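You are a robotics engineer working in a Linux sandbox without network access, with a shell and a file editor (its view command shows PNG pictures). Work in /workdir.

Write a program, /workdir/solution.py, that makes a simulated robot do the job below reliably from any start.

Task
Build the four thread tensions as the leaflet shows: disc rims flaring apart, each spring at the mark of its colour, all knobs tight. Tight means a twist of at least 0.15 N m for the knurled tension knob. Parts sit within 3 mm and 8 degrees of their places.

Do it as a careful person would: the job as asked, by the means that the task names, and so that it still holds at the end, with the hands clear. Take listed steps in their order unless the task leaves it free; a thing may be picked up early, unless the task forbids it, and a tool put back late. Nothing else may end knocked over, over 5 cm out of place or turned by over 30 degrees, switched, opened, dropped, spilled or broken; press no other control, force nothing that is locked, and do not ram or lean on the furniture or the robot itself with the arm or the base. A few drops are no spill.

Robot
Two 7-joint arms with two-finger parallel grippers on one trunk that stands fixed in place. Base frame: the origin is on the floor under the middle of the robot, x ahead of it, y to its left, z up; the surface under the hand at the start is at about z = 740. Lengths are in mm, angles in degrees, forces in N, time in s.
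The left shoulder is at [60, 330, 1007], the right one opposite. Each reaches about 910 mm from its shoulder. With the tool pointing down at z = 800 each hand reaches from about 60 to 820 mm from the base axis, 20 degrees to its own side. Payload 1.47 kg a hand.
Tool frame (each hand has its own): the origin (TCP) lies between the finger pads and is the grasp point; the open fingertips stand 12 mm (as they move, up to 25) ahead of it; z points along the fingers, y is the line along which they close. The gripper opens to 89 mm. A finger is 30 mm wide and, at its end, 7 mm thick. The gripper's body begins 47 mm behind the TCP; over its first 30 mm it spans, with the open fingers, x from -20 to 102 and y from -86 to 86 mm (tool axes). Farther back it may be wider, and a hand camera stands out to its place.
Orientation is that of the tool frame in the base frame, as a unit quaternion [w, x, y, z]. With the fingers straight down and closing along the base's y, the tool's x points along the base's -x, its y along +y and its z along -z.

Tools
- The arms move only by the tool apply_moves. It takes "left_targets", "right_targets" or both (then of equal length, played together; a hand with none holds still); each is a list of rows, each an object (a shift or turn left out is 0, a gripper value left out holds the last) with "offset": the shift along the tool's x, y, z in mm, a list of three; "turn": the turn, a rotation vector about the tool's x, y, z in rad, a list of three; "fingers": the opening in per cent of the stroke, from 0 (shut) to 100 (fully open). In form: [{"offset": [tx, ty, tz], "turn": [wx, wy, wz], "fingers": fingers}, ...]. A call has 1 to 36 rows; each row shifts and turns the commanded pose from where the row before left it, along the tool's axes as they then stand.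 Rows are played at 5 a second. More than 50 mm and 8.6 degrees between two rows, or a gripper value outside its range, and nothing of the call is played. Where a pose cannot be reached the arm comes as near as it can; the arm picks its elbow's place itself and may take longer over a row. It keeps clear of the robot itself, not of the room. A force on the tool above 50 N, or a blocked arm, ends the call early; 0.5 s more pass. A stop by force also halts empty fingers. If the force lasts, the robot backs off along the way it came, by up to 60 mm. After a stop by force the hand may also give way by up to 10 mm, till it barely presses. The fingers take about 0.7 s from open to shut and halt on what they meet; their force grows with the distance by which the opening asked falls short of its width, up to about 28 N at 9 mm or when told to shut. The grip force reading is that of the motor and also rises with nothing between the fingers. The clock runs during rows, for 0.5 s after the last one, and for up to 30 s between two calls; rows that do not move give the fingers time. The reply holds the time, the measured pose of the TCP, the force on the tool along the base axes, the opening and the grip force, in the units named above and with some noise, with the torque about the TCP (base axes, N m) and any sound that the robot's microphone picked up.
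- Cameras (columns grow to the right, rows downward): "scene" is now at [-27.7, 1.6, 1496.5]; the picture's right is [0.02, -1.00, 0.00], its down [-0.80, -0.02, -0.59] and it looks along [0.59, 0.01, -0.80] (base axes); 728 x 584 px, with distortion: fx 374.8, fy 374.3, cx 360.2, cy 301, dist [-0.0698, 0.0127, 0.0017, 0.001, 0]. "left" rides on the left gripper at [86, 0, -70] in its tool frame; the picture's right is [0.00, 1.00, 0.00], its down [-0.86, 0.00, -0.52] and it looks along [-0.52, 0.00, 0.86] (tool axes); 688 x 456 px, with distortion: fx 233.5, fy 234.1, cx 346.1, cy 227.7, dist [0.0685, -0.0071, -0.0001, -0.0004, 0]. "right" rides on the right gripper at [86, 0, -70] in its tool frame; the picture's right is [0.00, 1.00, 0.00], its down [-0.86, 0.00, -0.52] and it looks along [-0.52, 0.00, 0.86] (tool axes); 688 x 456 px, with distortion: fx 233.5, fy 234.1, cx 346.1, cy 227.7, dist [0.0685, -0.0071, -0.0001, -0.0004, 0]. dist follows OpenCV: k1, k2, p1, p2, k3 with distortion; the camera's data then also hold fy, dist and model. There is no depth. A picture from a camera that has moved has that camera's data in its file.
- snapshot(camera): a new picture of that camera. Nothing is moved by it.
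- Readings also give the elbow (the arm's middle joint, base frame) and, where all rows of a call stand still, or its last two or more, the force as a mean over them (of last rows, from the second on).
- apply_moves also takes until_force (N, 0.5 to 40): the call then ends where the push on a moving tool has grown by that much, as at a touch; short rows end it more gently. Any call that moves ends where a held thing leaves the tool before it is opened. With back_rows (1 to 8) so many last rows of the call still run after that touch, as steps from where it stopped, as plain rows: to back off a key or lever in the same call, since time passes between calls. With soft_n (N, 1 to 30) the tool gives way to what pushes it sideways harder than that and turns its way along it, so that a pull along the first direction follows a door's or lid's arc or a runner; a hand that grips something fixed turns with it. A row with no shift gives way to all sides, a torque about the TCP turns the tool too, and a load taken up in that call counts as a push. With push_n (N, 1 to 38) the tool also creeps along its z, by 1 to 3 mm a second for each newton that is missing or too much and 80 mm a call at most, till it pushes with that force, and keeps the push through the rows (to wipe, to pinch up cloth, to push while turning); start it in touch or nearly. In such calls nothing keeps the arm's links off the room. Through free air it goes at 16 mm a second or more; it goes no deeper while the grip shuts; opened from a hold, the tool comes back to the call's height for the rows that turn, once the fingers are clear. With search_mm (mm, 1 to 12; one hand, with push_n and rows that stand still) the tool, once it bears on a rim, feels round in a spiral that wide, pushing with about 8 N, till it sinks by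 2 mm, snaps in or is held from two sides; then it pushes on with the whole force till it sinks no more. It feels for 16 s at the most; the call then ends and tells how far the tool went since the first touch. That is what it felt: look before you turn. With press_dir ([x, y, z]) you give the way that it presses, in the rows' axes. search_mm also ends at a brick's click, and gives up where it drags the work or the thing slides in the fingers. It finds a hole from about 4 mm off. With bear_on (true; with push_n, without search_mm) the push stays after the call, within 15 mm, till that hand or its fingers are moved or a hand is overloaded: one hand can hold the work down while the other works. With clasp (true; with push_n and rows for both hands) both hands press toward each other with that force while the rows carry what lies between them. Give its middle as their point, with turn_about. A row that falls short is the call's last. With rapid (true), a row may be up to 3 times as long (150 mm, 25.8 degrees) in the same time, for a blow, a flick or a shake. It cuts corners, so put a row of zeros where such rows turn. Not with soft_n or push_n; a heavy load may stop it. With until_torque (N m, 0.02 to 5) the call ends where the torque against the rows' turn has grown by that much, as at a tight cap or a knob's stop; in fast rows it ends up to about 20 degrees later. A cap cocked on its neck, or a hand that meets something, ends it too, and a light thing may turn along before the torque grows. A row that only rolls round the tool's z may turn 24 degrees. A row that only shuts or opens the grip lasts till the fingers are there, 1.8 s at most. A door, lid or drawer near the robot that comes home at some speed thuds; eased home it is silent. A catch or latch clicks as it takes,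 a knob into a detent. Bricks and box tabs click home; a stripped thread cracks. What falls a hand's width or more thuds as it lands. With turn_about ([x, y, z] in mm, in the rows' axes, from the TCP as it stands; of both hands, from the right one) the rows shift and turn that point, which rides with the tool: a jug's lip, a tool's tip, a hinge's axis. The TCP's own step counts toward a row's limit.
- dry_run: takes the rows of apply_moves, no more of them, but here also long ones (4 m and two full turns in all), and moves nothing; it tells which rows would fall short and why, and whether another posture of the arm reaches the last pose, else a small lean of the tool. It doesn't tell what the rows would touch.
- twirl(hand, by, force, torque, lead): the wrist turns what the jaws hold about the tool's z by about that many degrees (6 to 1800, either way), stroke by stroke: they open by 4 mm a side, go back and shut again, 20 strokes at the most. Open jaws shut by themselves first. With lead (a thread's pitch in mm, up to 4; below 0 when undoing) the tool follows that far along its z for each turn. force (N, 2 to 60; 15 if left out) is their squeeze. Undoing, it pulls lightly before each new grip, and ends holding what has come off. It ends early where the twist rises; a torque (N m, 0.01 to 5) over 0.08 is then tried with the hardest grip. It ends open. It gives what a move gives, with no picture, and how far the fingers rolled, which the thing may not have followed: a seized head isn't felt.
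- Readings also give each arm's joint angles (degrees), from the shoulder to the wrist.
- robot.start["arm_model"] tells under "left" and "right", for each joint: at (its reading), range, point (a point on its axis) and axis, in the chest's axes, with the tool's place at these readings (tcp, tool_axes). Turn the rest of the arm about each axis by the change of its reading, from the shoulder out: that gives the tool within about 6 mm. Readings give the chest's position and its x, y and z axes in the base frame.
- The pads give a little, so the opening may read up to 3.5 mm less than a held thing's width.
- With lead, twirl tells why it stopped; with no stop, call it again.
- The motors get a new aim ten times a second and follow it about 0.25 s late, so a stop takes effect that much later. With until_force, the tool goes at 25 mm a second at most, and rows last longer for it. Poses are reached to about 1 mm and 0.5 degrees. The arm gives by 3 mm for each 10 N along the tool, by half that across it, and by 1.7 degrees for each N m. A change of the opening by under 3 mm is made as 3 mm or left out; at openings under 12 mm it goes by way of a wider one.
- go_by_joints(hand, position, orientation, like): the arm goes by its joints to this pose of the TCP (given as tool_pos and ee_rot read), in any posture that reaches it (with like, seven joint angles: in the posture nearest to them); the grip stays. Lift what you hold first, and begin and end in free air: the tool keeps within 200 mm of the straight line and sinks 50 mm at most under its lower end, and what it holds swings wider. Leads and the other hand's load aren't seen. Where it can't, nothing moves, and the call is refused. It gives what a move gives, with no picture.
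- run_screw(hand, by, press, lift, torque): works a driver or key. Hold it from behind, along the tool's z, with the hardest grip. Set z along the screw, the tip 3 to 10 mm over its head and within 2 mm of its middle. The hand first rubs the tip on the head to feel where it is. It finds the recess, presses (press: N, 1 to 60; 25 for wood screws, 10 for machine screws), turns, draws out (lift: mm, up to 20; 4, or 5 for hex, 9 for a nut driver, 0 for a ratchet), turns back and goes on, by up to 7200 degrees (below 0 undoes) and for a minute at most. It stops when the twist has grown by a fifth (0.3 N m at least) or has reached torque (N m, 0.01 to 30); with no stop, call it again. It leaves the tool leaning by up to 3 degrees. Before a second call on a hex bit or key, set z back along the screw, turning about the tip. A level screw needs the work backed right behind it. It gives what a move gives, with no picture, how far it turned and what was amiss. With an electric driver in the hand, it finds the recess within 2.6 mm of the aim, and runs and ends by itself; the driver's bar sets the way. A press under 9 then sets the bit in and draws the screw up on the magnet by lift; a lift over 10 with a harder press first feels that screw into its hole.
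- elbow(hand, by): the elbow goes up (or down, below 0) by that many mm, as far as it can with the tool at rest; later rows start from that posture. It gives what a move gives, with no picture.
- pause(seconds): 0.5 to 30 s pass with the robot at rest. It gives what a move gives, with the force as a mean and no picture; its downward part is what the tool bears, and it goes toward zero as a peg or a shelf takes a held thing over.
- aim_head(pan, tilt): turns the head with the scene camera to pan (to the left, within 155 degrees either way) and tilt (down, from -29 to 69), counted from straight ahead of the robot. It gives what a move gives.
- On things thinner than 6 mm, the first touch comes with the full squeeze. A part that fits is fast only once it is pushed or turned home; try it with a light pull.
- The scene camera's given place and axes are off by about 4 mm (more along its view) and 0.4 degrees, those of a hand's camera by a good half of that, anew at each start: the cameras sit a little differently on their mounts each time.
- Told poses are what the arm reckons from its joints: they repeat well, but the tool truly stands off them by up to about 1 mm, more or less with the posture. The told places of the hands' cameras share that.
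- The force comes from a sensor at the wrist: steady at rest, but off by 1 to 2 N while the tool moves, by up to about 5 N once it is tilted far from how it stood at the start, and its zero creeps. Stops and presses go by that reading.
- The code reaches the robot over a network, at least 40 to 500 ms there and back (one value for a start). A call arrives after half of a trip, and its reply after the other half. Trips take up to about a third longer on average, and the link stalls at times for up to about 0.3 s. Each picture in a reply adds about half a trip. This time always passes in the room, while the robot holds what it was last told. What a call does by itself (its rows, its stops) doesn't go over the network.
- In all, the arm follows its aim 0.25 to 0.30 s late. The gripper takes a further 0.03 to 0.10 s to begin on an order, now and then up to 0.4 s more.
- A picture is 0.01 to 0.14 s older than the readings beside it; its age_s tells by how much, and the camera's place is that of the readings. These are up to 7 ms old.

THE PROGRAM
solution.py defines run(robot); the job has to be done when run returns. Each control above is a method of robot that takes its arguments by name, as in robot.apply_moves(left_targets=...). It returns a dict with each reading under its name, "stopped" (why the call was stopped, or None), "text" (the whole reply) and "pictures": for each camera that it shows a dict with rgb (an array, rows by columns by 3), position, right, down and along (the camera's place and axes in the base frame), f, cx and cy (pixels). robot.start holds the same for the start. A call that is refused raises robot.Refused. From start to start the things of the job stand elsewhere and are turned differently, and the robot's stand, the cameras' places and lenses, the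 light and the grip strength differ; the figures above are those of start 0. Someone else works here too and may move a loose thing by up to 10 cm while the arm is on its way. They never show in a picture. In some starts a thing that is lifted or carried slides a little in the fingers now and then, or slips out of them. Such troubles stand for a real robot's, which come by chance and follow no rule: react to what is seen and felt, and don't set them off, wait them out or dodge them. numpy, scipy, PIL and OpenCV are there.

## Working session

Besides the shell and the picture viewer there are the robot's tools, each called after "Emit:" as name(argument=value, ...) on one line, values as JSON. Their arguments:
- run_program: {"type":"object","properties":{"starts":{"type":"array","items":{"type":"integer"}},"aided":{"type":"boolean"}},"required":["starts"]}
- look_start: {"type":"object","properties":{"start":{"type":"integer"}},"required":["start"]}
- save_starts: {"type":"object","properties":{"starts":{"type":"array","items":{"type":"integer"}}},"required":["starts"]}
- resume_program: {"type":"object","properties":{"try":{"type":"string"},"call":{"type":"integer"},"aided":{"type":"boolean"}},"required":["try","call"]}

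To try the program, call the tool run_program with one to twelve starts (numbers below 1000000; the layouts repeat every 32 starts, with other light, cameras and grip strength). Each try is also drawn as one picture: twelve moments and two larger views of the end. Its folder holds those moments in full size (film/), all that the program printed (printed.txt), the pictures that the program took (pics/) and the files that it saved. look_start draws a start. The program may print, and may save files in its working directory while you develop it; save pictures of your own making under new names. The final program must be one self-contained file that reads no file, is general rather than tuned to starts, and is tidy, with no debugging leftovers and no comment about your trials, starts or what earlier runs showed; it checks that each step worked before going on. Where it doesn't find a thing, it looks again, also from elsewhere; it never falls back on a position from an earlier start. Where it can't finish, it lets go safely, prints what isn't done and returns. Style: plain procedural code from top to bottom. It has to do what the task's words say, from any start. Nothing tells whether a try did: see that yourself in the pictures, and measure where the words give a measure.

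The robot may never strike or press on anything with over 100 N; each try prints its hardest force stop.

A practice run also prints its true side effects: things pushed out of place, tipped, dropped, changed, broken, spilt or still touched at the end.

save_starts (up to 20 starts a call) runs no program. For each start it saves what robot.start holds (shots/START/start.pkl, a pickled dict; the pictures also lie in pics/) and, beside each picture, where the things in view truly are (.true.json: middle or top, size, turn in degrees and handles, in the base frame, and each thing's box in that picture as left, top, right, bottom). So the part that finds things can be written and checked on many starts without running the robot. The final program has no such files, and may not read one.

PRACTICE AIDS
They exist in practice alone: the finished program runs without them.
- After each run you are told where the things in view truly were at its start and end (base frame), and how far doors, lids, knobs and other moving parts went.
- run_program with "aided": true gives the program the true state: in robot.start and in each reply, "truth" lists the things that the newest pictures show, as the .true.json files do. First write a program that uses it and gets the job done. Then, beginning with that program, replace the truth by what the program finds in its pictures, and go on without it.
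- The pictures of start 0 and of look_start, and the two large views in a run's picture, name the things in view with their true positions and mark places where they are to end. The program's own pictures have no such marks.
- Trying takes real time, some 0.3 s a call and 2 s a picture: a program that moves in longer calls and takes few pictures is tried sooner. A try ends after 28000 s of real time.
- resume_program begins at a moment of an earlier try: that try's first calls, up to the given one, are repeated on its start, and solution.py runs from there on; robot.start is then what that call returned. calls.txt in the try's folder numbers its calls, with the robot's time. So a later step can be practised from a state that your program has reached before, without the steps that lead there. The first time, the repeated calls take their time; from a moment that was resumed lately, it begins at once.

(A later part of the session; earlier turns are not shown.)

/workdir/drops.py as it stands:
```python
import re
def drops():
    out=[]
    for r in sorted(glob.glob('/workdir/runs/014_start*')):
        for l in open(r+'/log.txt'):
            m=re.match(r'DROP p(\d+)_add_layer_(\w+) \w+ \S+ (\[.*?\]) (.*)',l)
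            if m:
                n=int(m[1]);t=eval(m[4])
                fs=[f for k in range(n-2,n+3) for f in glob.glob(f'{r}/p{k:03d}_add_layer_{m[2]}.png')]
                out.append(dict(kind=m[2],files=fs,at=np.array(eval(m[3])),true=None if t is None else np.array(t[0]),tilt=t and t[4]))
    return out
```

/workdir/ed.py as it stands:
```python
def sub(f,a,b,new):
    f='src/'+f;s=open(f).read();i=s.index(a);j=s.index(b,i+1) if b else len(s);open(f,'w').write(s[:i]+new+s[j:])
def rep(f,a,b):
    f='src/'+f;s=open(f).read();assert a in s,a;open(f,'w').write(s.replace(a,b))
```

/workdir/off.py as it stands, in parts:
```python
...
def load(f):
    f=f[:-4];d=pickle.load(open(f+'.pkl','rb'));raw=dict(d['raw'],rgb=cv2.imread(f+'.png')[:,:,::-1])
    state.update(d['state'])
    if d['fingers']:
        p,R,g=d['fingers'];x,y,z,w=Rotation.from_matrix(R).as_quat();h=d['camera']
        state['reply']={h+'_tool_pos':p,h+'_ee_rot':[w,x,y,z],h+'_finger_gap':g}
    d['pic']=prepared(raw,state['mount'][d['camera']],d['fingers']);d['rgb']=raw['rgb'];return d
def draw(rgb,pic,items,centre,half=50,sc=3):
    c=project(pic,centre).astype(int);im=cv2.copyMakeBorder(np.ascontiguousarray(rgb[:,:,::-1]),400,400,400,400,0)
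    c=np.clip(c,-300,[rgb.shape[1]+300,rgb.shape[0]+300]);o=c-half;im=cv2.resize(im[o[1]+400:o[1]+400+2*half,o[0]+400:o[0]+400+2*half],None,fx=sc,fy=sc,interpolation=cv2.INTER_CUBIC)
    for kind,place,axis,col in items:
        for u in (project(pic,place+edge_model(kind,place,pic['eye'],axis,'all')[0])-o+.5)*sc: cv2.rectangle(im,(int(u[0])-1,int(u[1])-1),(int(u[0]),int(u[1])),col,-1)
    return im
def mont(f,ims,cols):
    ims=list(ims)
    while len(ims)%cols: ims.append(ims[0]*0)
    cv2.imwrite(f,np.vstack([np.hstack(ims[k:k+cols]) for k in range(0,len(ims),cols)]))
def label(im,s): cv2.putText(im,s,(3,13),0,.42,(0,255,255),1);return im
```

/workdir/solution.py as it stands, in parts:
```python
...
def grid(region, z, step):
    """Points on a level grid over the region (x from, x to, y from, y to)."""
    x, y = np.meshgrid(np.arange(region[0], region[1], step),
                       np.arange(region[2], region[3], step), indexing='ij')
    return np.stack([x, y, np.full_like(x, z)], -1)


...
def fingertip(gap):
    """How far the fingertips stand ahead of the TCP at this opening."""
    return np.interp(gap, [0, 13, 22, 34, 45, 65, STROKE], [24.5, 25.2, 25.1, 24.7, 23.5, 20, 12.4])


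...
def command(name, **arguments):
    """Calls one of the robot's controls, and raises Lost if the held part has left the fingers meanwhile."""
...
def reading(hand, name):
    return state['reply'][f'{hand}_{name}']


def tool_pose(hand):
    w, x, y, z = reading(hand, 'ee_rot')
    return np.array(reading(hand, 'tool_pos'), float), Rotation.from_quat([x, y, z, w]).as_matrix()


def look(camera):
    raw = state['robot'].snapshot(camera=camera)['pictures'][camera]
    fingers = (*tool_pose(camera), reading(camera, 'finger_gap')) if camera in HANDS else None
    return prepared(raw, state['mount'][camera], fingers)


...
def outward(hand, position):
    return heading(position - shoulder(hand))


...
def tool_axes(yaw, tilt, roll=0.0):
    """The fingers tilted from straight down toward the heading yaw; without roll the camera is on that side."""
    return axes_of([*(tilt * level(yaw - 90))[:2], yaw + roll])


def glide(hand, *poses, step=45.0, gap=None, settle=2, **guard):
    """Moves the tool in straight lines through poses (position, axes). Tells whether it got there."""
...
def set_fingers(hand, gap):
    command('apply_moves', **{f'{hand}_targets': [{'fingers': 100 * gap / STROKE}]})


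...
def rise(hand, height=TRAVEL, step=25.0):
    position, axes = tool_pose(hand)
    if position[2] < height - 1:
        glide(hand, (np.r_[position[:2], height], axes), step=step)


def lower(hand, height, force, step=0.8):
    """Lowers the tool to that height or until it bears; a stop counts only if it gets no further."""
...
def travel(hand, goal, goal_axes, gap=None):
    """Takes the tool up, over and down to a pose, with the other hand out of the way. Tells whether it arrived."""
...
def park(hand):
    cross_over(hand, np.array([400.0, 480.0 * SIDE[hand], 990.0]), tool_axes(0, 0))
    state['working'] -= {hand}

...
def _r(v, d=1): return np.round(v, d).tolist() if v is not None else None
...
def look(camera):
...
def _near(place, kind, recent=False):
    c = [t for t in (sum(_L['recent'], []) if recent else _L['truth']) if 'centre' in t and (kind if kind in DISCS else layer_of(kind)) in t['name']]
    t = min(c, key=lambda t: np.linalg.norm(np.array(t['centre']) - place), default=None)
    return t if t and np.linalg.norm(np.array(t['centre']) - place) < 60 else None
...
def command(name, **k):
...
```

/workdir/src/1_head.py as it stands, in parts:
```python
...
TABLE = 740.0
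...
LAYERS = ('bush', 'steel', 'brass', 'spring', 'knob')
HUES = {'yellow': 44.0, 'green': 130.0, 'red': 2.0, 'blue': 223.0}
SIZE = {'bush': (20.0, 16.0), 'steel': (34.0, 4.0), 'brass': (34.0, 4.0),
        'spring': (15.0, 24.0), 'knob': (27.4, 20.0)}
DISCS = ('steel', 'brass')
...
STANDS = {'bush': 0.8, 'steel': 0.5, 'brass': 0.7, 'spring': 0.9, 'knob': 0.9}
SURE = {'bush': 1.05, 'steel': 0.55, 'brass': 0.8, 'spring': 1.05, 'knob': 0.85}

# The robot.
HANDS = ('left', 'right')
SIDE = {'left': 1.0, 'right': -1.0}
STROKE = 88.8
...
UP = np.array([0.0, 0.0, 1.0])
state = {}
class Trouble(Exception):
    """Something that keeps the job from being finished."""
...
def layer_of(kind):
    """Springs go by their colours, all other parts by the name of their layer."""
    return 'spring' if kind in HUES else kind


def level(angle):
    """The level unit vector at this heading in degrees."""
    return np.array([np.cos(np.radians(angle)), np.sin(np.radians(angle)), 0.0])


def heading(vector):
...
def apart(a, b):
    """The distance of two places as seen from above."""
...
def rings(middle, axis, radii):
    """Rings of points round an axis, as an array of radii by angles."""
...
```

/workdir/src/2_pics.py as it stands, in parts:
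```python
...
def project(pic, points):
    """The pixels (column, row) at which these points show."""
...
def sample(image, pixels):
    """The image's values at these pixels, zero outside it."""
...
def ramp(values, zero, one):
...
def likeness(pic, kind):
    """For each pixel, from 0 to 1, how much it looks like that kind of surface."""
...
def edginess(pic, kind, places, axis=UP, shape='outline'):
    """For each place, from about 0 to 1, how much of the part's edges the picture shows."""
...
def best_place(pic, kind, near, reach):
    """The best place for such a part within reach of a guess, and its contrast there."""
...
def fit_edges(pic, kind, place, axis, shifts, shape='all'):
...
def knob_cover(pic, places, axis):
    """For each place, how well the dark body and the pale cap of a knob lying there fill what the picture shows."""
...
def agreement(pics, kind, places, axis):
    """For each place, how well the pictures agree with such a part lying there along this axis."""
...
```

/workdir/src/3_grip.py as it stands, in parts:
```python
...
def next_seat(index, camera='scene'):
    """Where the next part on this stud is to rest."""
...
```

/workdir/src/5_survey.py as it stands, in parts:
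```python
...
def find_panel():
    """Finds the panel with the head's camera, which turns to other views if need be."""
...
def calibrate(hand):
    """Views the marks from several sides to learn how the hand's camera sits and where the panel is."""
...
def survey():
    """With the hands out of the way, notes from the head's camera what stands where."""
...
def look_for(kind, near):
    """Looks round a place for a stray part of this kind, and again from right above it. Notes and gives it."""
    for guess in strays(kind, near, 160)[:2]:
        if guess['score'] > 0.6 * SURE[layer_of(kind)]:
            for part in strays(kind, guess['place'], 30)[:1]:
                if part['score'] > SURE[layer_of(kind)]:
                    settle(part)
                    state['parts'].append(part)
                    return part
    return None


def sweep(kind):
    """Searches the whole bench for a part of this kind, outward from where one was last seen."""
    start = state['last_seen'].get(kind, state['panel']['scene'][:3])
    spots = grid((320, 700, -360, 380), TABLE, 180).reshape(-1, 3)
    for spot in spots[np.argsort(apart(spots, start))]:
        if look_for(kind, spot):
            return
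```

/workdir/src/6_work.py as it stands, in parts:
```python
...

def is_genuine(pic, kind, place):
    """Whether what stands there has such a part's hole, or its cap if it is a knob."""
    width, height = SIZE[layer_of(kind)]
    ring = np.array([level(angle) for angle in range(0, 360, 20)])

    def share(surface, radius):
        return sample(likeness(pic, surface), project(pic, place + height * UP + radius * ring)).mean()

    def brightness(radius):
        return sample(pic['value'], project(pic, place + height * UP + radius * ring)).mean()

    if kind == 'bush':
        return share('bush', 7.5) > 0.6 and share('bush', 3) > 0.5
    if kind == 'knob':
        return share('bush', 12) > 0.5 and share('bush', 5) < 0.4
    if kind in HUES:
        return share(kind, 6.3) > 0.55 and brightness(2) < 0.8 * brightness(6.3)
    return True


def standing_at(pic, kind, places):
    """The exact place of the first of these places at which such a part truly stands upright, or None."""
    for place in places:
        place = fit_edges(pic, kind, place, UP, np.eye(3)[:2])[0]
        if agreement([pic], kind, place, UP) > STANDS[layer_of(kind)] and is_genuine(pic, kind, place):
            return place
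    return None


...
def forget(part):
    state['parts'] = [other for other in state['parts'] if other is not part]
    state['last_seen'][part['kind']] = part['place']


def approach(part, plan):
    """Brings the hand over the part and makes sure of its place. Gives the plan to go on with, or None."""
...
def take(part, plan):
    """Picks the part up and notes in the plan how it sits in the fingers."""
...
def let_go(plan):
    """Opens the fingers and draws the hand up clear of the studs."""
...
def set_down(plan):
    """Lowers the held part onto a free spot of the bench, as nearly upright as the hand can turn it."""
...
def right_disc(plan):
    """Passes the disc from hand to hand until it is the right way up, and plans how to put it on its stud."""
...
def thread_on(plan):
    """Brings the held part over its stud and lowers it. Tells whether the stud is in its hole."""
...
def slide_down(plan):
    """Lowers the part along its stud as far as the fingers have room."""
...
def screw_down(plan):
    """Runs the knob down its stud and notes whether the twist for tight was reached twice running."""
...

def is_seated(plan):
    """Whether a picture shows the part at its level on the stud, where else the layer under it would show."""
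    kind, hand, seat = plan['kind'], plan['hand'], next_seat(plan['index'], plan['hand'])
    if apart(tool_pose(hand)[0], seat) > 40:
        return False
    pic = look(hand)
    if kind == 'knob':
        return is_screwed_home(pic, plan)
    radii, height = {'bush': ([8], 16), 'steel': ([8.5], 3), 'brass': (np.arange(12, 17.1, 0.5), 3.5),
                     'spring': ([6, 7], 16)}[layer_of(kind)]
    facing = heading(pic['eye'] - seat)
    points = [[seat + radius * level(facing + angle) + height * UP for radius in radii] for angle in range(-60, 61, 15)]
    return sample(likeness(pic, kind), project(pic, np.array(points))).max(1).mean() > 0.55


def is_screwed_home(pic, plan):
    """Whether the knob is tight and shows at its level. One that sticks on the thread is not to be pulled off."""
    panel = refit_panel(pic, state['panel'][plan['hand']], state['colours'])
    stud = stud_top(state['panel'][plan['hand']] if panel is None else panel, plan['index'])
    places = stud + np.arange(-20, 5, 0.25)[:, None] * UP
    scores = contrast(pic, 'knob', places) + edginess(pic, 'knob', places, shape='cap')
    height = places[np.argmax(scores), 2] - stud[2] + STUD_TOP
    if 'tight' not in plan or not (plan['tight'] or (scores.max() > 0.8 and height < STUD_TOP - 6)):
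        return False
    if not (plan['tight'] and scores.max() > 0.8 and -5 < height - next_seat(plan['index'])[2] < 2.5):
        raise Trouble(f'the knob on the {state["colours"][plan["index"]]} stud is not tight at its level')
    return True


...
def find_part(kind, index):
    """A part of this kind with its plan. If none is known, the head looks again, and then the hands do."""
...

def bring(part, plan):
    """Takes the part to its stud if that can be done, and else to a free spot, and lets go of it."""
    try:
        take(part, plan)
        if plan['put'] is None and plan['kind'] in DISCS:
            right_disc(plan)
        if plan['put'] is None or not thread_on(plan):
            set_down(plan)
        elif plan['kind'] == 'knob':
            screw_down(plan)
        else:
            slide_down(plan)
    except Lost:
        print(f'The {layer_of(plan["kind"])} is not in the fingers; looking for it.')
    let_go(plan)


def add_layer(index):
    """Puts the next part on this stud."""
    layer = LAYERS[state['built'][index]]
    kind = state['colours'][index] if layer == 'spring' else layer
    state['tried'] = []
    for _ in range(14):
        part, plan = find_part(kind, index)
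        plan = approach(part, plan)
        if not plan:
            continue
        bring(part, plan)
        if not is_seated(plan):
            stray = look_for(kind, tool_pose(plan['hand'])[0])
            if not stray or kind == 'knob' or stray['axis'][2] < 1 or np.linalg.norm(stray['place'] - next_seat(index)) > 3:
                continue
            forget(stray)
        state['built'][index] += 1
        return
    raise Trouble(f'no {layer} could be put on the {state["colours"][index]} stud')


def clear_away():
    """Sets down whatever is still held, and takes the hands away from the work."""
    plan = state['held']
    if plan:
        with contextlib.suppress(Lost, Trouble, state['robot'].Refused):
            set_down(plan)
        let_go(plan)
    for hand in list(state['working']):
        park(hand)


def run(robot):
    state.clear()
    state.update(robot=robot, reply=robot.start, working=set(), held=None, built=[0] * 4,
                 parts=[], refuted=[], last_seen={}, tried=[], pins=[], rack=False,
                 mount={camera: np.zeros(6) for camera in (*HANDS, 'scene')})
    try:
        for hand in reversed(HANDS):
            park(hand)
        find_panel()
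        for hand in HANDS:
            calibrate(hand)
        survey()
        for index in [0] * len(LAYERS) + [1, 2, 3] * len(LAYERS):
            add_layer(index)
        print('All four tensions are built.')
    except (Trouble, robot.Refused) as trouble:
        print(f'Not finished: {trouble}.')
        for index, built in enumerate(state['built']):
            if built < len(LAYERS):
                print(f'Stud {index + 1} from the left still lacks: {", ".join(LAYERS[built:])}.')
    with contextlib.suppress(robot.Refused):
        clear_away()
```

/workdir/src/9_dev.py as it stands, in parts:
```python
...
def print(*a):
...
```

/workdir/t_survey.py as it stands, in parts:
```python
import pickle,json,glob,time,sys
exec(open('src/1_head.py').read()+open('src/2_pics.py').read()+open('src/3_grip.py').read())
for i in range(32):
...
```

View /workdir/v/a.png

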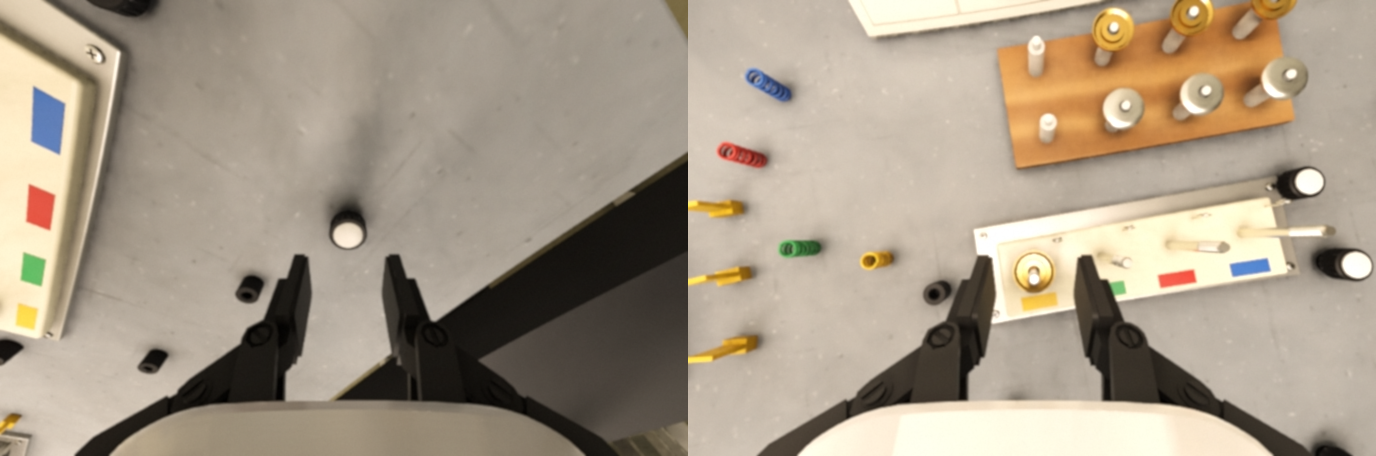

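```bash
cd /workdir && cat t22.py; cat > t23.py <<'E'
from off import *
d=load('runs/020_start24/p045_close_look_knob.png'); pic=d['pic']; part=d['loc']['part']
pl=best_place(pic,'knob',part['place'],9)[0]; pl=fit_edges(pic,'knob',pl,UP,np.eye(3)[:2])[0]
ring=np.array([level(a) for a in range(0,360,20)])
print(pl, agreement([pic],'knob',pl,UP), is_genuine(pic,'knob',pl), [sample(likeness(pic,'bush'),project(pic,pl+20*UP+r*ring)).mean() for r in (12,5)], knob_cover(pic,pl,UP), edginess(pic,'knob',pl,UP))
print(np.round(sample(pic['value'],project(pic,pl+20*UP+12*ring)),2))
d=load('runs/020_start24/p027_is_seated_brass.png'); pic=d['pic']
seat=next_seat(0,'left'); facing=heading(pic['eye']-seat)
P=np.array([[seat+r*level(facing+a)+3.5*UP for r in np.arange(12,17.1,.5)] for a in range(-60,61,15)])
for k in ('hue','sat','value'): print(k, np.round(sample(pic[k],project(pic,P))[::2,::2],2).tolist())
E
python3 t23.py
```

```text
exec(open('off.py').read())
import collections
R=collections.defaultdict(list)
for f in sorted(glob.glob('runs/01[35]_*/*close_look*.png')):
    d=load(f);part=d['loc']['part'];pic=d['pic'];k=part['kind']
    p,s=best_place(pic,k,part['place'],9);p=fit_edges(pic,k,p,UP,np.eye(3)[:2])[0]
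    a=agreement([pic],k,p,UP);g=is_genuine(pic,k,p)
    T=[t for t in d['truth'] if 'centre' in t and (k if k in DISCS else layer_of(k)) in t['name']]
    e=min([apart(p,np.array(t['centre'])) for t in T],default=99)
    R[layer_of(k)].append((round(float(a),2),round(float(s),2),int(g),round(float(e)),f[5:-4].replace('_close_look','')))
for k,v in R.items():
    v.sort();print(k,len(v),'median',v[len(v)//2][0])
    print(" true",[x[:2] for x in v if x[3]<=3][:8]); print(" false",[x[:3] for x in v if x[3]>3 and k!="knob"][-5:])
[ 388.7822979  -133.03324223  740.        ] 1.1199868 False [np.float32(0.4898478), np.float32(0.0)] 0.9034668 0.43304002
[0.49 0.48 0.49 0.53 0.64 0.72 0.79 0.74 0.68 0.62 0.56 0.51 0.49 0.48
 0.49 0.46 0.48 0.45]
hue [[147.7100067138672, 100.22000122070312, 42.93000030517578, 41.88999938964844, 44.7400016784668, 45.459999084472656], [112.05000305175781, 57.540000915527344, 42.540000915527344, 43.529998779296875, 51.18000030517578, 52.029998779296875], [144.75999450683594, 73.16000366210938, 41.040000915527344, 43.70000076293945, 53.02000045776367, 48.540000915527344], [100.05999755859375, 62.119998931884766, 42.40999984741211, 41.900001525878906, 53.77000045776367, 48.16999816894531], [85.75, 62.779998779296875, 44.83000183105469, 43.119998931884766, 46.810001373291016, 49.900001525878906]]
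sat [[0.05999999865889549, 0.07000000029802322, 0.23999999463558197, 0.3499999940395355, 0.27000001072883606, 0.20999999344348907], [0.07999999821186066, 0.15000000596046448, 0.3400000035762787, 0.33000001311302185, 0.20999999344348907, 0.15000000596046448], [0.05999999865889549, 0.09000000357627869, 0.25999999046325684, 0.2800000011920929, 0.20999999344348907, 0.18000000715255737], [0.09000000357627869, 0.17000000178813934, 0.30000001192092896, 0.27000001072883606, 0.17000000178813934, 0.14000000059604645], [0.14000000059604645, 0.20000000298023224, 0.36000001430511475, 0.4000000059604645, 0.2800000011920929, 0.1899999976158142]]
value [[1.4199999570846558, 1.3700000047683716, 1.090000033378601, 1.0399999618530273, 1.2599999904632568, 1.309999942779541], [1.4199999570846558, 1.2999999523162842, 1.059999942779541, 1.1799999475479126, 1.340000033378601, 1.3300000429153442], [1.4199999570846558, 1.3600000143051147, 1.2000000476837158, 1.2599999904632568, 1.340000033378601, 1.3300000429153442], [1.4199999570846558, 1.3300000429153442, 1.159999966621399, 1.2599999904632568, 1.3300000429153442, 1.3300000429153442], [1.4199999570846558, 1.3200000524520874, 1.1100000143051147, 1.1200000047683716, 1.2999999523162842, 1.340000033378601]]
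```

```bash
cd /workdir && cat > t24.py <<'E'
exec(open('off.py').read())
import collections
from multiprocessing import Pool
ring=np.array([level(a) for a in range(0,360,20)])
def one(f):
    d=load(f);part=d['loc']['part'];pic=d['pic'];k=part['kind']
    p,s=best_place(pic,k,part['place'],9);p=fit_edges(pic,k,p,UP,np.eye(3)[:2])[0]
    a=agreement([pic],k,p,UP);h=SIZE[layer_of(k)][1]
    sh=lambda s,r: float(sample(likeness(pic,s),project(pic,p+h*UP+r*ring)).mean())
    br=lambda r: float(sample(pic['value'],project(pic,p+h*UP+r*ring)).mean())
    g={'bush':lambda:(sh('bush',7.5),sh('bush',3)),'knob':lambda:(sh('bush',12),sh('bush',5),br(12)/br(5)),'spring':lambda:(sh(k,6.3),br(2)/br(6.3))}.get(layer_of(k),lambda:())()
    T=[t for t in d['truth'] if 'centre' in t and (k if k in DISCS else layer_of(k)) in t['name']]
    e=min([apart(p,np.array(t['centre'])) for t in T],default=99)
    return layer_of(k),round(float(a),2),tuple(round(x,2) for x in g),round(float(e)),f[5:-4].replace('_close_look','').replace('start','')
with Pool(2) as P: out=P.map(one,sorted(glob.glob('runs/01[3589]_*/*close_look*.png')+glob.glob('runs/020_*/*close_look*.png')))
pickle.dump(out,open('cl.pkl','wb'))
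for k in LAYERS:
    v=sorted(o[1:] for o in out if o[0]==k); T=[x for x in v if x[2]<=3]; F=[x for x in v if x[2]>3]
    print(k,len(T),len(F),'median',T[len(T)//2][0],'low',[x[0] for x in T[:6]])
    if T[0][1]:
        G=np.array([x[1] for x in T]); print('   genuine min',np.sort(G,0)[:3].T.tolist(),'max',np.sort(G,0)[-3:].T.tolist())
    print('   false',[x for x in F if k!='knob' or x[0]<1.15][-7:])
E
time python3 t24.py
```

```text
bush 159 26 median 1.34 low [0.89, 0.93, 0.93, 1.0, 1.0, 1.0]
   genuine min [[0.99, 1.0, 1.0], [0.03, 1.0, 1.0]] max [[1.0, 1.0, 1.0], [1.0, 1.0, 1.0]]
   false [(0.58, (0.78, 0.67), 327, '019_30/p101_bush'), (0.66, (0.95, 0.94), 359, '015_15/p045_bush'), (0.78, (0.71, 0.94), 231, '019_31/p095_bush'), (0.8, (0.76, 1.0), 306, '019_30/p103_bush'), (0.84, (0.79, 1.0), 305, '019_30/p118_bush'), (0.88, (0.76, 1.0), 300, '019_30/p117_bush'), (0.89, (0.75, 1.0), 300, '019_30/p102_bush')]
steel 145 10 median 0.81 low [0.63, 0.64, 0.64, 0.66, 0.66, 0.68]
   false [(0.26, (), 80, '019_31/p169_steel'), (0.31, (), 28, '019_29/p135_steel'), (0.49, (), 9, '019_31/p164_steel'), (0.49, (), 10, '019_31/p168_steel'), (0.56, (), 12, '019_31/p170_steel'), (0.59, (), 15, '019_31/p163_steel'), (0.6, (), 15, '019_31/p167_steel')]
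brass 144 0 median 1.47 low [0.95, 0.97, 0.97, 0.99, 1.0, 1.02]
   false []
spring 150 37 median 1.49 low [1.05, 1.09, 1.11, 1.12, 1.3, 1.31]
   genuine min [[0.72, 0.73, 0.78], [0.09, 0.1, 0.1]] max [[1.0, 1.0, 1.0], [0.31, 0.31, 0.39]]
   false [(0.73, (0.71, 1.31), 81, '015_25/p028_yellow'), (0.73, (0.82, 1.07), 119, '020_14/p035_yellow'), (0.73, (0.98, 0.91), 112, '013_8/p041_yellow'), (0.76, (0.85, 1.08), 119, '015_14/p033_yellow'), (0.84, (0.87, 1.06), 98, '013_6/p031_yellow'), (0.86, (0.93, 1.07), 132, '020_29/p028_yellow'), (0.86, (0.93, 1.09), 133, '019_29/p072_yellow')]
knob 4 205 median 1.44 low [1.4, 1.43, 1.44, 1.57]
   genuine min [[0.91, 0.98, 0.99], [0.0, 0.0, 0.0], [0.14, 0.23, 0.24]] max [[0.98, 0.99, 1.0], [0.0, 0.0, 0.0], [0.23, 0.24, 0.3]]
   false [(-1.92, (0.0, 0.0, 0.98), 99, '013_11/p079_knob'), (-1.77, (0.0, 0.0, 0.99), 99, '015_17/p084_knob'), (-0.96, (0.0, 0.0, 0.96), 99, '015_25/p083_knob'), (-0.62, (0.19, 0.0, 0.65), 364, '020_24/p098_knob'), (1.12, (0.49, 0.0, 0.39), 99, '020_24/p045_knob'), (1.13, (0.53, 0.0, 0.38), 99, '015_24/p037_knob')]
real	0m25.694s
user	0m36.055s
sys	0m6.540s
```

```bash
cd /workdir && cat > t25.py <<'E'
exec(open('off.py').read())
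import collections
from multiprocessing import Pool
def score(pic,kind,seat):
    radii, height = {'bush': ([8], 16), 'steel': ([8.5], 3), 'brass': (np.arange(12, 17.1, 0.5), 3.5),'spring': ([6, 7], 16)}[layer_of(kind)]
    facing = heading(pic['eye'] - seat)
    points = [[seat + radius * level(facing + angle) + height * UP for radius in radii] for angle in range(-60, 61, 15)]
    px=project(pic, np.array(points))
    return float(sample(likeness(pic, kind), px).max(1).mean())
def one(f):
    d=load(f);plan=d['loc']['plan'];pic=d['pic'];k=plan['kind'];seat=next_seat(plan['index'],plan['hand'])
    T=[t for t in d['truth'] if 'centre' in t and (k if k in DISCS else layer_of(k)) in t['name']]
    ok=any(np.linalg.norm(np.array(t['centre'])-seat-UP*SIZE[layer_of(k)][1]/2)<3.5 for t in T)
    n=state['built'][plan['index']]
    nxt=LAYERS[n+1]; nk=state['colours'][plan['index']] if nxt=='spring' else nxt
    neg=score(pic,nk,seat+UP*SIZE[layer_of(k)][1]) if nxt!='knob' and ok else None
    return layer_of(k),ok,round(score(pic,k,seat),2),nxt,neg and round(neg,2),f[5:-4].replace('_is_seated','').replace('start','')
fs=[f for f in sorted(glob.glob('runs/01[3589]_*/*is_seated*.png')+glob.glob('runs/020_*/*is_seated*.png')) if 'knob' not in f]
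with Pool(2) as P: out=P.map(one,fs)
for k in LAYERS[:4]:
    T=sorted((o[2],o[5]) for o in out if o[0]==k and o[1]); N=sorted((o[4],o[5]) for o in out if o[3]==k and o[4] is not None)
    print(k,len(T),'low',T[:5],'\n   absent high',N[-5:], '\n   not ok',[(o[2],o[5]) for o in out if o[0]==k and not o[1]])
E
time python3 t25.py
```

```text
multiprocessing.pool.RemoteTraceback: 
"""
Traceback (most recent call last):
  File "/workdir/t25.py", line 11, in one
    d=load(f);plan=d['loc']['plan'];pic=d['pic'];k=plan['kind'];seat=next_seat(plan['index'],plan['hand'])
                                                   ~~~~^^^^^^^^
KeyError: 'kind'
"""

The above exception was the direct cause of the following exception:

Traceback (most recent call last):
  File "/workdir/t25.py", line 19, in <module>
    with Pool(2) as P: out=P.map(one,fs)
                           ~~~~~^^^^^^^^
KeyError: 'kind'

real	0m6.279s
user	0m5.538s
sys	0m1.845s
```

```bash
cd /workdir && python3 - <<'E'
s=open('t25.py').read()
s=s.replace("plan=d['loc']['plan'];pic=d['pic'];k=plan['kind'];seat=next_seat(plan['index'],plan['hand'])","plan=dict(d['loc'],**d['loc'].get('plan',{}));pic=d['pic'];k=f.split('_')[-1][:-4];seat=next_seat(plan['index'],d['camera'])")
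s=s.replace("    return float(sample(likeness(pic, kind), px).max(1).mean())","""    if kind=='brass':
        off=np.abs(pic['hue']-47); like=ramp(off,17,12)*ramp(pic['sat'],0.15,0.32)
        return float(sample(like,px).max(1).mean())+1000*round(100*float(sample(likeness(pic, kind), px).max(1).mean()))
    return float(sample(likeness(pic, kind), px).max(1).mean())""")
open('t25.py','w').write(s)
E
time python3 t25.py 2>&1 | tail -20
```

```text
bush 140 low [(0.93, '020_29/p044_bush'), (0.94, '020_29/p038_bush'), (0.97, '018_28/p035_bush'), (0.99, '013_5/p046_bush'), (0.99, '013_8/p024_bush')] 
   absent high [] 
   not ok [(0.0, '013_6/p043_bush'), (0.0, '013_6/p046_bush'), (0.0, '018_26/p021_bush'), (0.0, '019_30/p020_bush'), (0.0, '019_31/p085_bush')]
steel 138 low [(1.0, '013_10/p025_steel'), (1.0, '013_10/p054_steel'), (1.0, '013_10/p057_steel'), (1.0, '013_10/p060_steel'), (1.0, '013_11/p025_steel')] 
   absent high [(0.13, '020_31/p046_bush'), (0.14, '013_8/p024_bush'), (0.15, '020_31/p021_bush'), (0.21, '013_7/p047_bush'), (0.21, '018_28/p035_bush')] 
   not ok [(1.0, '013_13/p035_steel'), (1.0, '013_6/p052_steel'), (1.0, '013_6/p055_steel'), (1.0, '013_7/p070_steel'), (1.0, '015_15/p061_steel'), (0.16, '019_29/p029_steel'), (0.0, '019_29/p143_steel'), (0.09, '019_30/p199_steel')]
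brass 128 low [(47000.95, '020_24/p027_brass'), (58000.98, '020_24/p074_brass'), (63000.99, '015_22/p055_brass'), (64000.98, '020_22/p028_brass'), (67000.99, '020_22/p056_brass')] 
   absent high [(2000.15, '013_6/p027_steel'), (3000.15, '013_5/p052_steel'), (3000.19, '013_12/p024_steel'), (4000.27, '013_5/p024_steel'), (4000.32, '015_19/p051_steel')] 
   not ok [(100001.0, '013_13/p038_brass'), (100001.0, '013_6/p061_brass'), (100001.0, '013_6/p064_brass'), (97001.0, '013_7/p080_brass'), (100001.0, '015_15/p071_brass'), (0.08, '018_26/p043_brass'), (3000.23, '018_27/p051_brass'), (0.1, '018_28/p051_brass'), (3000.17, '019_29/p064_brass')]
spring 127 low [(0.81, '013_13/p081_green'), (0.82, '015_15/p078_red'), (0.82, '020_31/p079_red'), (0.85, '020_24/p088_blue'), (0.87, '013_13/p087_blue')] 
   absent high [(0.98, '015_15/p027_brass'), (0.99, '015_20/p027_brass'), (1.0, '015_21/p027_brass'), (1.0, '015_22/p027_brass'), (1.0, '015_23/p027_brass')] 
   not ok [(1.0, '013_13/p041_yellow'), (0.97, '013_6/p070_red'), (1.0, '013_6/p073_blue'), (0.78, '013_7/p089_blue'), (0.93, '015_15/p082_blue'), (1.0, '015_24/p088_red'), (0.69, '015_24/p092_blue'), (0.41, '018_28/p067_yellow'), (0.0, '019_29/p074_yellow')]
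real	0m10.021s
user	0m12.977s
sys	0m4.379s
```

```bash
cd /workdir && cat > t26.py <<'E'
exec(open('off.py').read())
from multiprocessing import Pool
def one(f):
    d=load(f);plan=dict(d['loc'],**d['loc'].get('plan',{}));pic=d['pic'];k=f.split('_')[-1][:-4];seat=next_seat(plan['index'],d['camera'])
    if apart(pic['tcp'],seat)>40: return None
    if k=='brass': seat=seat+4*UP
    p,_,e=fit_edges(pic,state['colours'][plan['index']],seat,UP,np.eye(3)[:2])
    return k,plan['index'],round(float(e),2),round(float(apart(p,seat)),1),f[5:-4].replace('_is_seated','').replace('start',''),draw(d['rgb'],pic,[],seat+12*UP,30,3)
fs=[f for f in sorted(glob.glob('runs/01[3589]_*/*is_seated*.png')+glob.glob('runs/020_*/*is_seated*.png')) if f.split('_')[-1][:-4] in ('brass',*HUES)]
with Pool(2) as P: out=[o for o in P.map(one,fs) if o]
pos=sorted([o for o in out if o[0]=='yellow'],key=lambda o:o[2]); neg=sorted([o for o in out if o[0]=='brass' and o[1]==0],key=lambda o:-o[2])
print([o[2:5] for o in pos[:6]],len(pos)); print([o[2:5] for o in neg[:6]],len(neg))
print('other',[o[2:5] for o in sorted([o for o in out if o[0] in HUES and o[0]!='yellow'],key=lambda o:o[2])[:6]])
mont('v/a.png',[label(o[5],str(o[2])) for o in pos[:6]+neg[:6]],6)
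E
python3 t26.py
```

```text
[(0.22, 0.4, '019_29/p074_yellow'), (0.26, 0.9, '018_28/p067_yellow'), (0.38, 0.1, '020_31/p034_yellow'), (0.42, 0.9, '013_13/p041_yellow'), (0.43, 1.6, '015_24/p036_yellow'), (0.44, 1.8, '020_24/p044_yellow')] 41
[(0.61, 0.9, '015_18/p027_brass'), (0.59, 1.2, '013_6/p030_brass'), (0.58, 1.2, '020_14/p034_brass'), (0.54, 2.0, '013_9/p027_brass'), (0.53, 0.7, '019_29/p064_brass'), (0.52, 3.5, '015_19/p028_brass')] 43
other [(0.4, 0.5, '015_14/p072_green'), (0.41, 0.1, '015_19/p074_blue'), (0.45, 0.5, '013_10/p076_green'), (0.46, 2.2, '015_14/p078_blue'), (0.46, 1.7, '015_24/p085_green'), (0.47, 0.6, '013_6/p067_green')]
```

View /workdir/v/a.png

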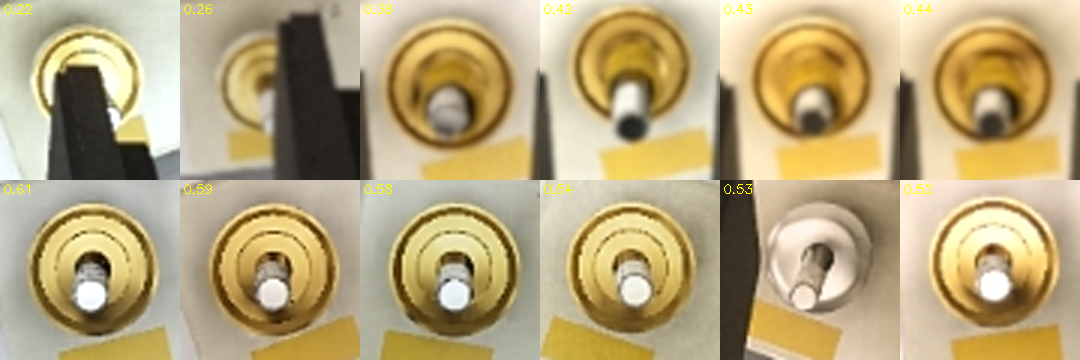

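```bash
cd /workdir && cat > t26.py <<'E'
exec(open('off.py').read())
from multiprocessing import Pool
V=[(r,h) for r in (1,2,3) for h in (8,12,16,20)]
def one(f):
    d=load(f);plan=dict(d['loc'],**d['loc'].get('plan',{}));pic=d['pic'];k=f.split('_')[-1][:-4];seat=next_seat(plan['index'],d['camera'])
    if apart(pic['tcp'],seat)>25 or '018' in f or '019' in f: return None
    if k=='brass': seat=seat+4*UP
    facing=heading(pic['eye']-seat); like=likeness(pic,state['colours'][plan['index']])
    return k,plan['index'],[float(sample(like,project(pic,np.array([seat+r*level(facing+a)+h*UP for a in range(-60,61,15)]))).mean()) for r,h in V]
fs=[f for f in sorted(glob.glob('runs/01[3589]_*/*is_seated*.png')+glob.glob('runs/020_*/*is_seated*.png')) if f.split('_')[-1][:-4] in ('brass',*HUES)]
with Pool(2) as P: out=[o for o in P.map(one,fs) if o]
pos=np.array([o[2] for o in out if o[0]=='yellow']); neg=np.array([o[2] for o in out if o[0]=='brass' and o[1]==0]); oth=np.array([o[2] for o in out if o[0] in HUES and o[0]!='yellow'])
for i,v in enumerate(V): print(v,np.sort(pos[:,i])[:3].round(2),np.sort(neg[:,i])[-3:].round(2),np.sort(oth[:,i])[:3].round(2))
E
python3 t26.py
```

```text
(1, 8) [0.03 0.2  0.28] [0.34 0.78 0.94] [0. 0. 0.]
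(1, 12) [0. 0. 0.] [0.01 0.06 0.36] [0. 0. 0.]
(1, 16) [0. 0. 0.] [0.   0.01 0.05] [0. 0. 0.]
(1, 20) [0. 0. 0.] [0. 0. 0.] [0. 0. 0.]
(2, 8) [0.55 0.79 0.81] [0.87 1.   1.  ] [0. 0. 0.]
(2, 12) [0.06 0.19 0.22] [0.31 0.4  0.87] [0. 0. 0.]
(2, 16) [0. 0. 0.] [0.09 0.2  0.42] [0. 0. 0.]
(2, 20) [0. 0. 0.] [0.03 0.07 0.1 ] [0. 0. 0.]
(3, 8) [0.92 0.98 0.99] [0.98 0.99 1.  ] [0.06 0.24 0.3 ]
(3, 12) [0.53 0.78 0.79] [0.82 0.93 1.  ] [0.   0.   0.01]
(3, 16) [0.11 0.22 0.24] [0.5 0.6 0.9] [0. 0. 0.]
(3, 20) [0.   0.   0.01] [0.28 0.44 0.54] [0. 0. 0.]
```

```bash
cd /workdir && python3 - <<'E'
import re,glob,collections
R=collections.defaultdict(lambda:([],[]))
for f in sorted(glob.glob('runs/01[789]_*/log.txt')+glob.glob('runs/020_*/log.txt')):
    kind=None
    for l in open(f):
        m=re.search(r'== choose (\w+)',l)
        if m: kind=m.group(1); kind='spring' if kind in('red','green','blue','yellow') else kind
        m=re.search(r'strays p\d+ \[.*?\] (\d+) (.*)',l)
        if m and kind!='knob':
            for c in m.group(2).split(' | '):
                q=re.match(r'\[(.*?)\] (\d+) (-?[\d.]+)( T\[(.*?)\])?',c)
                if q:
                    t=q.group(5) and max(abs(float(x)) for x in q.group(5).split(','))<4
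                    R[kind,m.group(1)][0 if t else 1].append((float(q.group(3)),int(q.group(2))))
for k,(t,f) in sorted(R.items()): print(k,len(t),'true low',sorted(t)[:6],'false high',sorted(f)[-5:])
E
cat > t27.py <<'E'
exec(open('off.py').read())
for f in sorted(glob.glob('runs/020_*/*survey*.png'))[:12]:
    d=load(f);pic=d['pic'];P=np.array([[x,0,740] for x in range(150,330,2)],float);v=sample(pic['value'],project(pic,P))
    Q=np.array([[450,y,740] for y in range(-700,-200,4)],float);w=sample(pic['value'],project(pic,Q))
    print(f[5:16],P[np.argmax(v>0.75),0],Q[np.argmax((w>0.85)&(sample(pic['sat'],project(pic,Q))<0.15)),1],end='; ')
E
python3 t27.py
```

```text
('brass', '160') 6 true low [(1.04, 2), (1.23, 1), (1.28, 17), (1.37, 167), (1.37, 168), (1.43, 1)] false high [(0.32, 10), (0.37, 7), (0.38, 9)]
('brass', '30') 6 true low [(1.04, 2), (1.18, 0), (1.36, 169), (1.38, 3), (1.38, 167), (1.4, 19)] false high []
('bush', '160') 17 true low [(0.47, 89), (1.1, 0), (1.16, 0), (1.18, 90), (1.21, 0), (1.32, 0)] false high [(0.91, 90), (0.93, 89), (0.98, 91), (1.0, 90), (1.04, 90)]
('bush', '30') 16 true low [(1.16, 90), (1.21, 1), (1.23, 0), (1.23, 0), (1.3, 0), (1.34, 0)] false high [(0.97, 90), (0.98, 90), (0.98, 90), (1.0, 90), (1.05, 89)]
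('spring', '160') 17 true low [(1.24, 88), (1.26, 70), (1.27, 89), (1.27, 92), (1.37, 92), (1.38, 92)] false high [(0.58, 90), (0.62, 90), (0.63, 90), (0.68, 4), (0.68, 90)]
('spring', '30') 17 true low [(1.24, 90), (1.24, 90), (1.33, 90), (1.35, 91), (1.39, 0), (1.41, 92)] false high [(0.2, 0), (0.25, 0), (0.25, 90), (0.26, 1), (0.26, 90)]
('steel', '160') 40 true low [(0.35, 22), (0.54, 1), (0.57, 0), (0.58, 15), (0.58, 15), (0.59, 0)] false high [(0.41, 144), (0.43, 158), (0.46, 143), (0.48, 180), (0.61, 176)]
('steel', '30') 35 true low [(0.57, 0), (0.58, 0), (0.59, 14), (0.59, 15), (0.59, 16), (0.62, 1)] false high [(0.4, 36), (0.4, 159), (0.41, 39), (0.49, 145)]
020_start14 194.0 -340.0; 020_start22 196.0 -416.0; 020_start23 248.0 -364.0; 020_start24 240.0 -308.0; 020_start24 248.0 -316.0; 020_start24 248.0 -316.0; 020_start26 198.0 -364.0; 020_start27 252.0 -320.0; 020_start28 196.0 -264.0; 020_start29 196.0 -416.0; 020_start30 196.0 -292.0; 020_start31 200.0 -372.0; 
```

```bash
cd /workdir && for r in 019_start31 019_start30 019_start29 018_start26 018_start27 018_start28; do grep -A3 "choose \(steel.*'lean', [0-9],\|brass.*'lean', 1[78].,\).*RESCUE" runs/$r/log.txt | grep -v strays | sed "s/, /,/g; s/'//g" | cut -c1-190 | grep -v "^--\|hold\|seated"; done; grep -n -i "dome\|flat" exp*.py drops.py | head
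```

```text
[2456] == choose steel 3 ([473.5,-66.7,740.0],lean,0,right,tilt,0,cost,41.2,w,34.0,yaws,[2.0],RESCUE)
  SHUT 26.1 34.0
The steel is not in the fingers; looking for it.
[2527] == choose steel 3 ([474.1,-66.5,740.0],lean,0,right,tilt,0,cost,43.2,w,34.0,yaws,[-13.0],RESCUE)
  take 32.7 [7.4,0.1,24.3] [32.0,8.0,1.0,120.0,-0.0,51.0,46.0]
[2504] == choose steel 2 ([622.7,-39.1,750.0],lean,0,right,tilt,0,cost,32.0,w,34.0,yaws,[12.0],RESCUE)
    stop apply_moves None stopped in row 1 (right hand): the held thing left the tool; [617.1,-39.5,778.9] [-0.8,1.3,1.8]
  SHUT 25.0 34.0
The steel is not in the fingers; looking for it.
[2583] == choose steel 2 ([623.1,-39.3,750.0],lean,0,right,tilt,0,cost,32.0,w,34.0,yaws,[27.0],RESCUE)
  take 33.3 [-1.0,0.1,23.9] [26.0,36.0,2.0,79.0,-2.0,65.0,1.0]
[295] == choose steel 0 ([558.8,-48.1,758.0],lean,0,right,tilt,0,cost,33.6,w,34.0,yaws,[74.0],RESCUE)
    stop apply_moves None stopped in row 1 (right hand): the held thing left the tool; [560.6,-52.3,783.2] [1.0,0.5,0.6]
  SHUT 25.2 34.0
The steel is not in the fingers; looking for it.
```

```bash
cd /workdir && python3 - <<'E'
exec(open('ed.py').read())
sub('6_work.py','def is_genuine','def standing_at','''def is_genuine(pic, kind, place):
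    """Whether the top of what stands there is a bush's closed dark ring, or a spring's with its dark hole."""
    def on_top(image, radius):
        return sample(image, project(pic, rings(place + SIZE[layer_of(kind)][1] * UP, UP, radius))).mean()

    if kind in HUES:
        return on_top(likeness(pic, kind), 6.3) > 0.5 and on_top(pic['value'], 2) < 0.65 * on_top(pic['value'], 6.3)
    return kind != 'bush' or on_top(likeness(pic, kind), 7.5) > 0.88


''')
rep('6_work.py',"""    state['last_seen'][part['kind']] = part['place']\n""","")
rep('6_work.py',"refuted=[], last_seen={}, ","refuted=[], ")
sub('5_survey.py','def sweep',None,'''def sweep(kind):
    """Searches the whole bench for a part of this kind, outward from the panel."""
    spots = grid((320, 700, -360, 380), TABLE, 180).reshape(-1, 3)
    for spot in spots[np.argsort(apart(spots, state['panel']['scene'][:3]))]:
        if look_for(kind, spot):
            return


''')
rep('5_survey.py',"> 0.6 * SURE","> 0.4 * SURE")
rep('1_head.py',"SURE = {'bush': 1.05, 'steel': 0.55, 'brass': 0.8, 'spring': 1.05, 'knob': 0.85}","SURE = {'bush': 1.1, 'steel': 0.53, 'brass': 0.8, 'spring': 1.0, 'knob': 0.85}")
sub('6_work.py','def is_seated','def is_screwed_home','''def is_seated(plan):
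    """Whether a picture shows the part at its level on the stud, where else the layer under it would show."""
    kind, seat, pic = plan['kind'], next_seat(plan['index'], plan['hand']), look(plan['hand'])
    if kind == 'knob':
        return is_screwed_home(pic, plan)
    radii, height, share = SEATED[layer_of(kind)]
    facing = heading(pic['eye'] - seat)
    points = [[seat + radius * level(facing + angle) + height * UP for radius in radii] for angle in range(-60, 61, 15)]
    return sample(likeness(pic, kind), project(pic, np.array(points))).max(1).mean() > share


''')
rep('1_head.py',"\n# The robot.","""
# Where a part shows on its stud (radii and height), and how much of that has to look like it.
SEATED = {'bush': ([8], 16, 0.55), 'steel': ([8.5], 3, 0.55), 'brass': (np.arange(12, 17.1, 0.5), 3.5, 0.25),
          'spring': ([6, 7], 16, 0.5)}

# The robot.""")
rep('6_work.py',"    if 'tight' not in plan or not (plan['tight'] or","    if not (plan['tight'] or")
sub('6_work.py','def bring','def clear_away','''def bring(part, plan):
    """Takes the part to its stud if that can be done, and else to a free spot. Tells whether it went on the stud."""
    threaded = False
    try:
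        take(part, plan)
        if plan['put'] is None and plan['kind'] in DISCS:
            right_disc(plan)
        threaded = plan['put'] is not None and thread_on(plan)
        if not threaded:
            set_down(plan)
        elif plan['kind'] == 'knob':
            screw_down(plan)
        else:
            slide_down(plan)
    except Lost:
        print(f'The {layer_of(plan["kind"])} part is not in the fingers; looking for it.')
    let_go(plan)
    return threaded


def add_layer(index):
    """Puts the next part on this stud."""
    layer = LAYERS[state['built'][index]]
    kind = state['colours'][index] if layer == 'spring' else layer
    state['tried'] = []
    for _ in range(20):
        part, plan = find_part(kind, index)
        plan = approach(part, plan)
        if not plan:
            continue
        if not (bring(part, plan) and is_seated(plan)):
            stray = look_for(kind, tool_pose(plan['hand'])[0])
            if not stray or kind == 'knob' or stray['axis'][2] < 1 or np.linalg.norm(stray['place'] - next_seat(index)) > 3:
                continue
            forget(stray)
        state['built'][index] += 1
        return
    raise Trouble(f'no {layer} could be put on the {state["colours"][index]} stud')


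''')
E
sed -i 's/ last_seen={},//' gym.py
cat > exp3.py <<'E'

def run(robot):
    state.clear()
    state.update(robot=robot, reply=robot.start, working=set(), held=None, built=[0] * 4,
                 parts=[], refuted=[], tried=[], pins=[], rack=False,
                 mount={camera: np.zeros(6) for camera in (*HANDS, 'scene')})
    for hand in reversed(HANDS): park(hand)
    find_panel()
    for hand in HANDS: calibrate(hand)
    survey()
    part, plan = find_part('steel', 2); plan = approach(part, plan); take(part, plan); set_down(plan); let_go(plan)
    hand = plan['hand']; place = tool_pose(hand)[0] * [1, 1, 0] + [0, 0, 742]
    for tilt, dz, how in VARIANTS:
        axes = tool_axes(outward(hand, place), tilt)
        travel(hand, place + 100 * UP, axes, gap=44); look(hand)
        t = _near(place, 'steel'); place = np.array(t['centre'], float)
        hold = np.array([-13.0 * np.sign(tilt), 0, fingertip(44)])
        if how == 'narrow': set_fingers(hand, 38)
        at = np.r_[place[:2], TABLE] - axes @ hold
        glide(hand, (at + 5 * UP, axes), step=15, until_force=5)
        lower(hand, at[2] - 5, 2, step=0.4)
        p, R = tool_pose(hand); f0 = reading(hand, 'ft_force')
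        glide(hand, (p + dz * UP, axes), step=1)
        f1 = reading(hand, 'ft_force')
        if how == 'slow':
            command('apply_moves', **{f'{hand}_targets': [{'fingers': 100 * g / STROKE} for g in (40, 37, 37, 34, 34, 31, 31, 31)]})
        elif how == 'push':
            command('apply_moves', **{f'{hand}_targets': [{'offset': [0, 0, 0]}] * 3 + [{'fingers': 100 * 25 / STROKE}] * 4}, push_n=8)
        else: set_fingers(hand, 25 if how != 'soft' else 31)
        g1 = reading(hand, 'finger_gap'); f2 = reading(hand, 'ft_force'); s1 = state['reply']['stopped']; p2 = tool_pose(hand)[0]
        glide(hand, (p + 12 * UP, axes), step=3)
        g2 = reading(hand, 'finger_gap')
        _b.print('V', tilt, dz, how, 'tilt', t['tilt'], 'touch', _r(p[2] - at[2]), 'f', f0[2], f1[2], f2[2], 'z', _r(p2[2] - at[2]), 'gap', g1, g2, 'OK' if g2 > 32 else 'no')
        if g2 > 32: glide(hand, (p + 1.5 * UP, axes), step=3)
        set_fingers(hand, 44); rise(hand, 800)
    clear_away()
VARIANTS = [(0, dz, 'plain') for dz in (1.5, 1, 0.5, 0, -1, -2)] + [(0, dz, 'narrow') for dz in (1, 0, -1)] + [(0, dz, 'slow') for dz in (1, 0, -1)] + [(0, 0, 'push'), (0, 0, 'soft'), (0, -1, 'soft')] + [(t, dz, 'plain') for t in (6, 20) for dz in (0.7, 0, -1.5)]
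E
./mk.sh; cat exp3.py >> solution.py; python3 -c "import solution"
```

```text
(no output)
```

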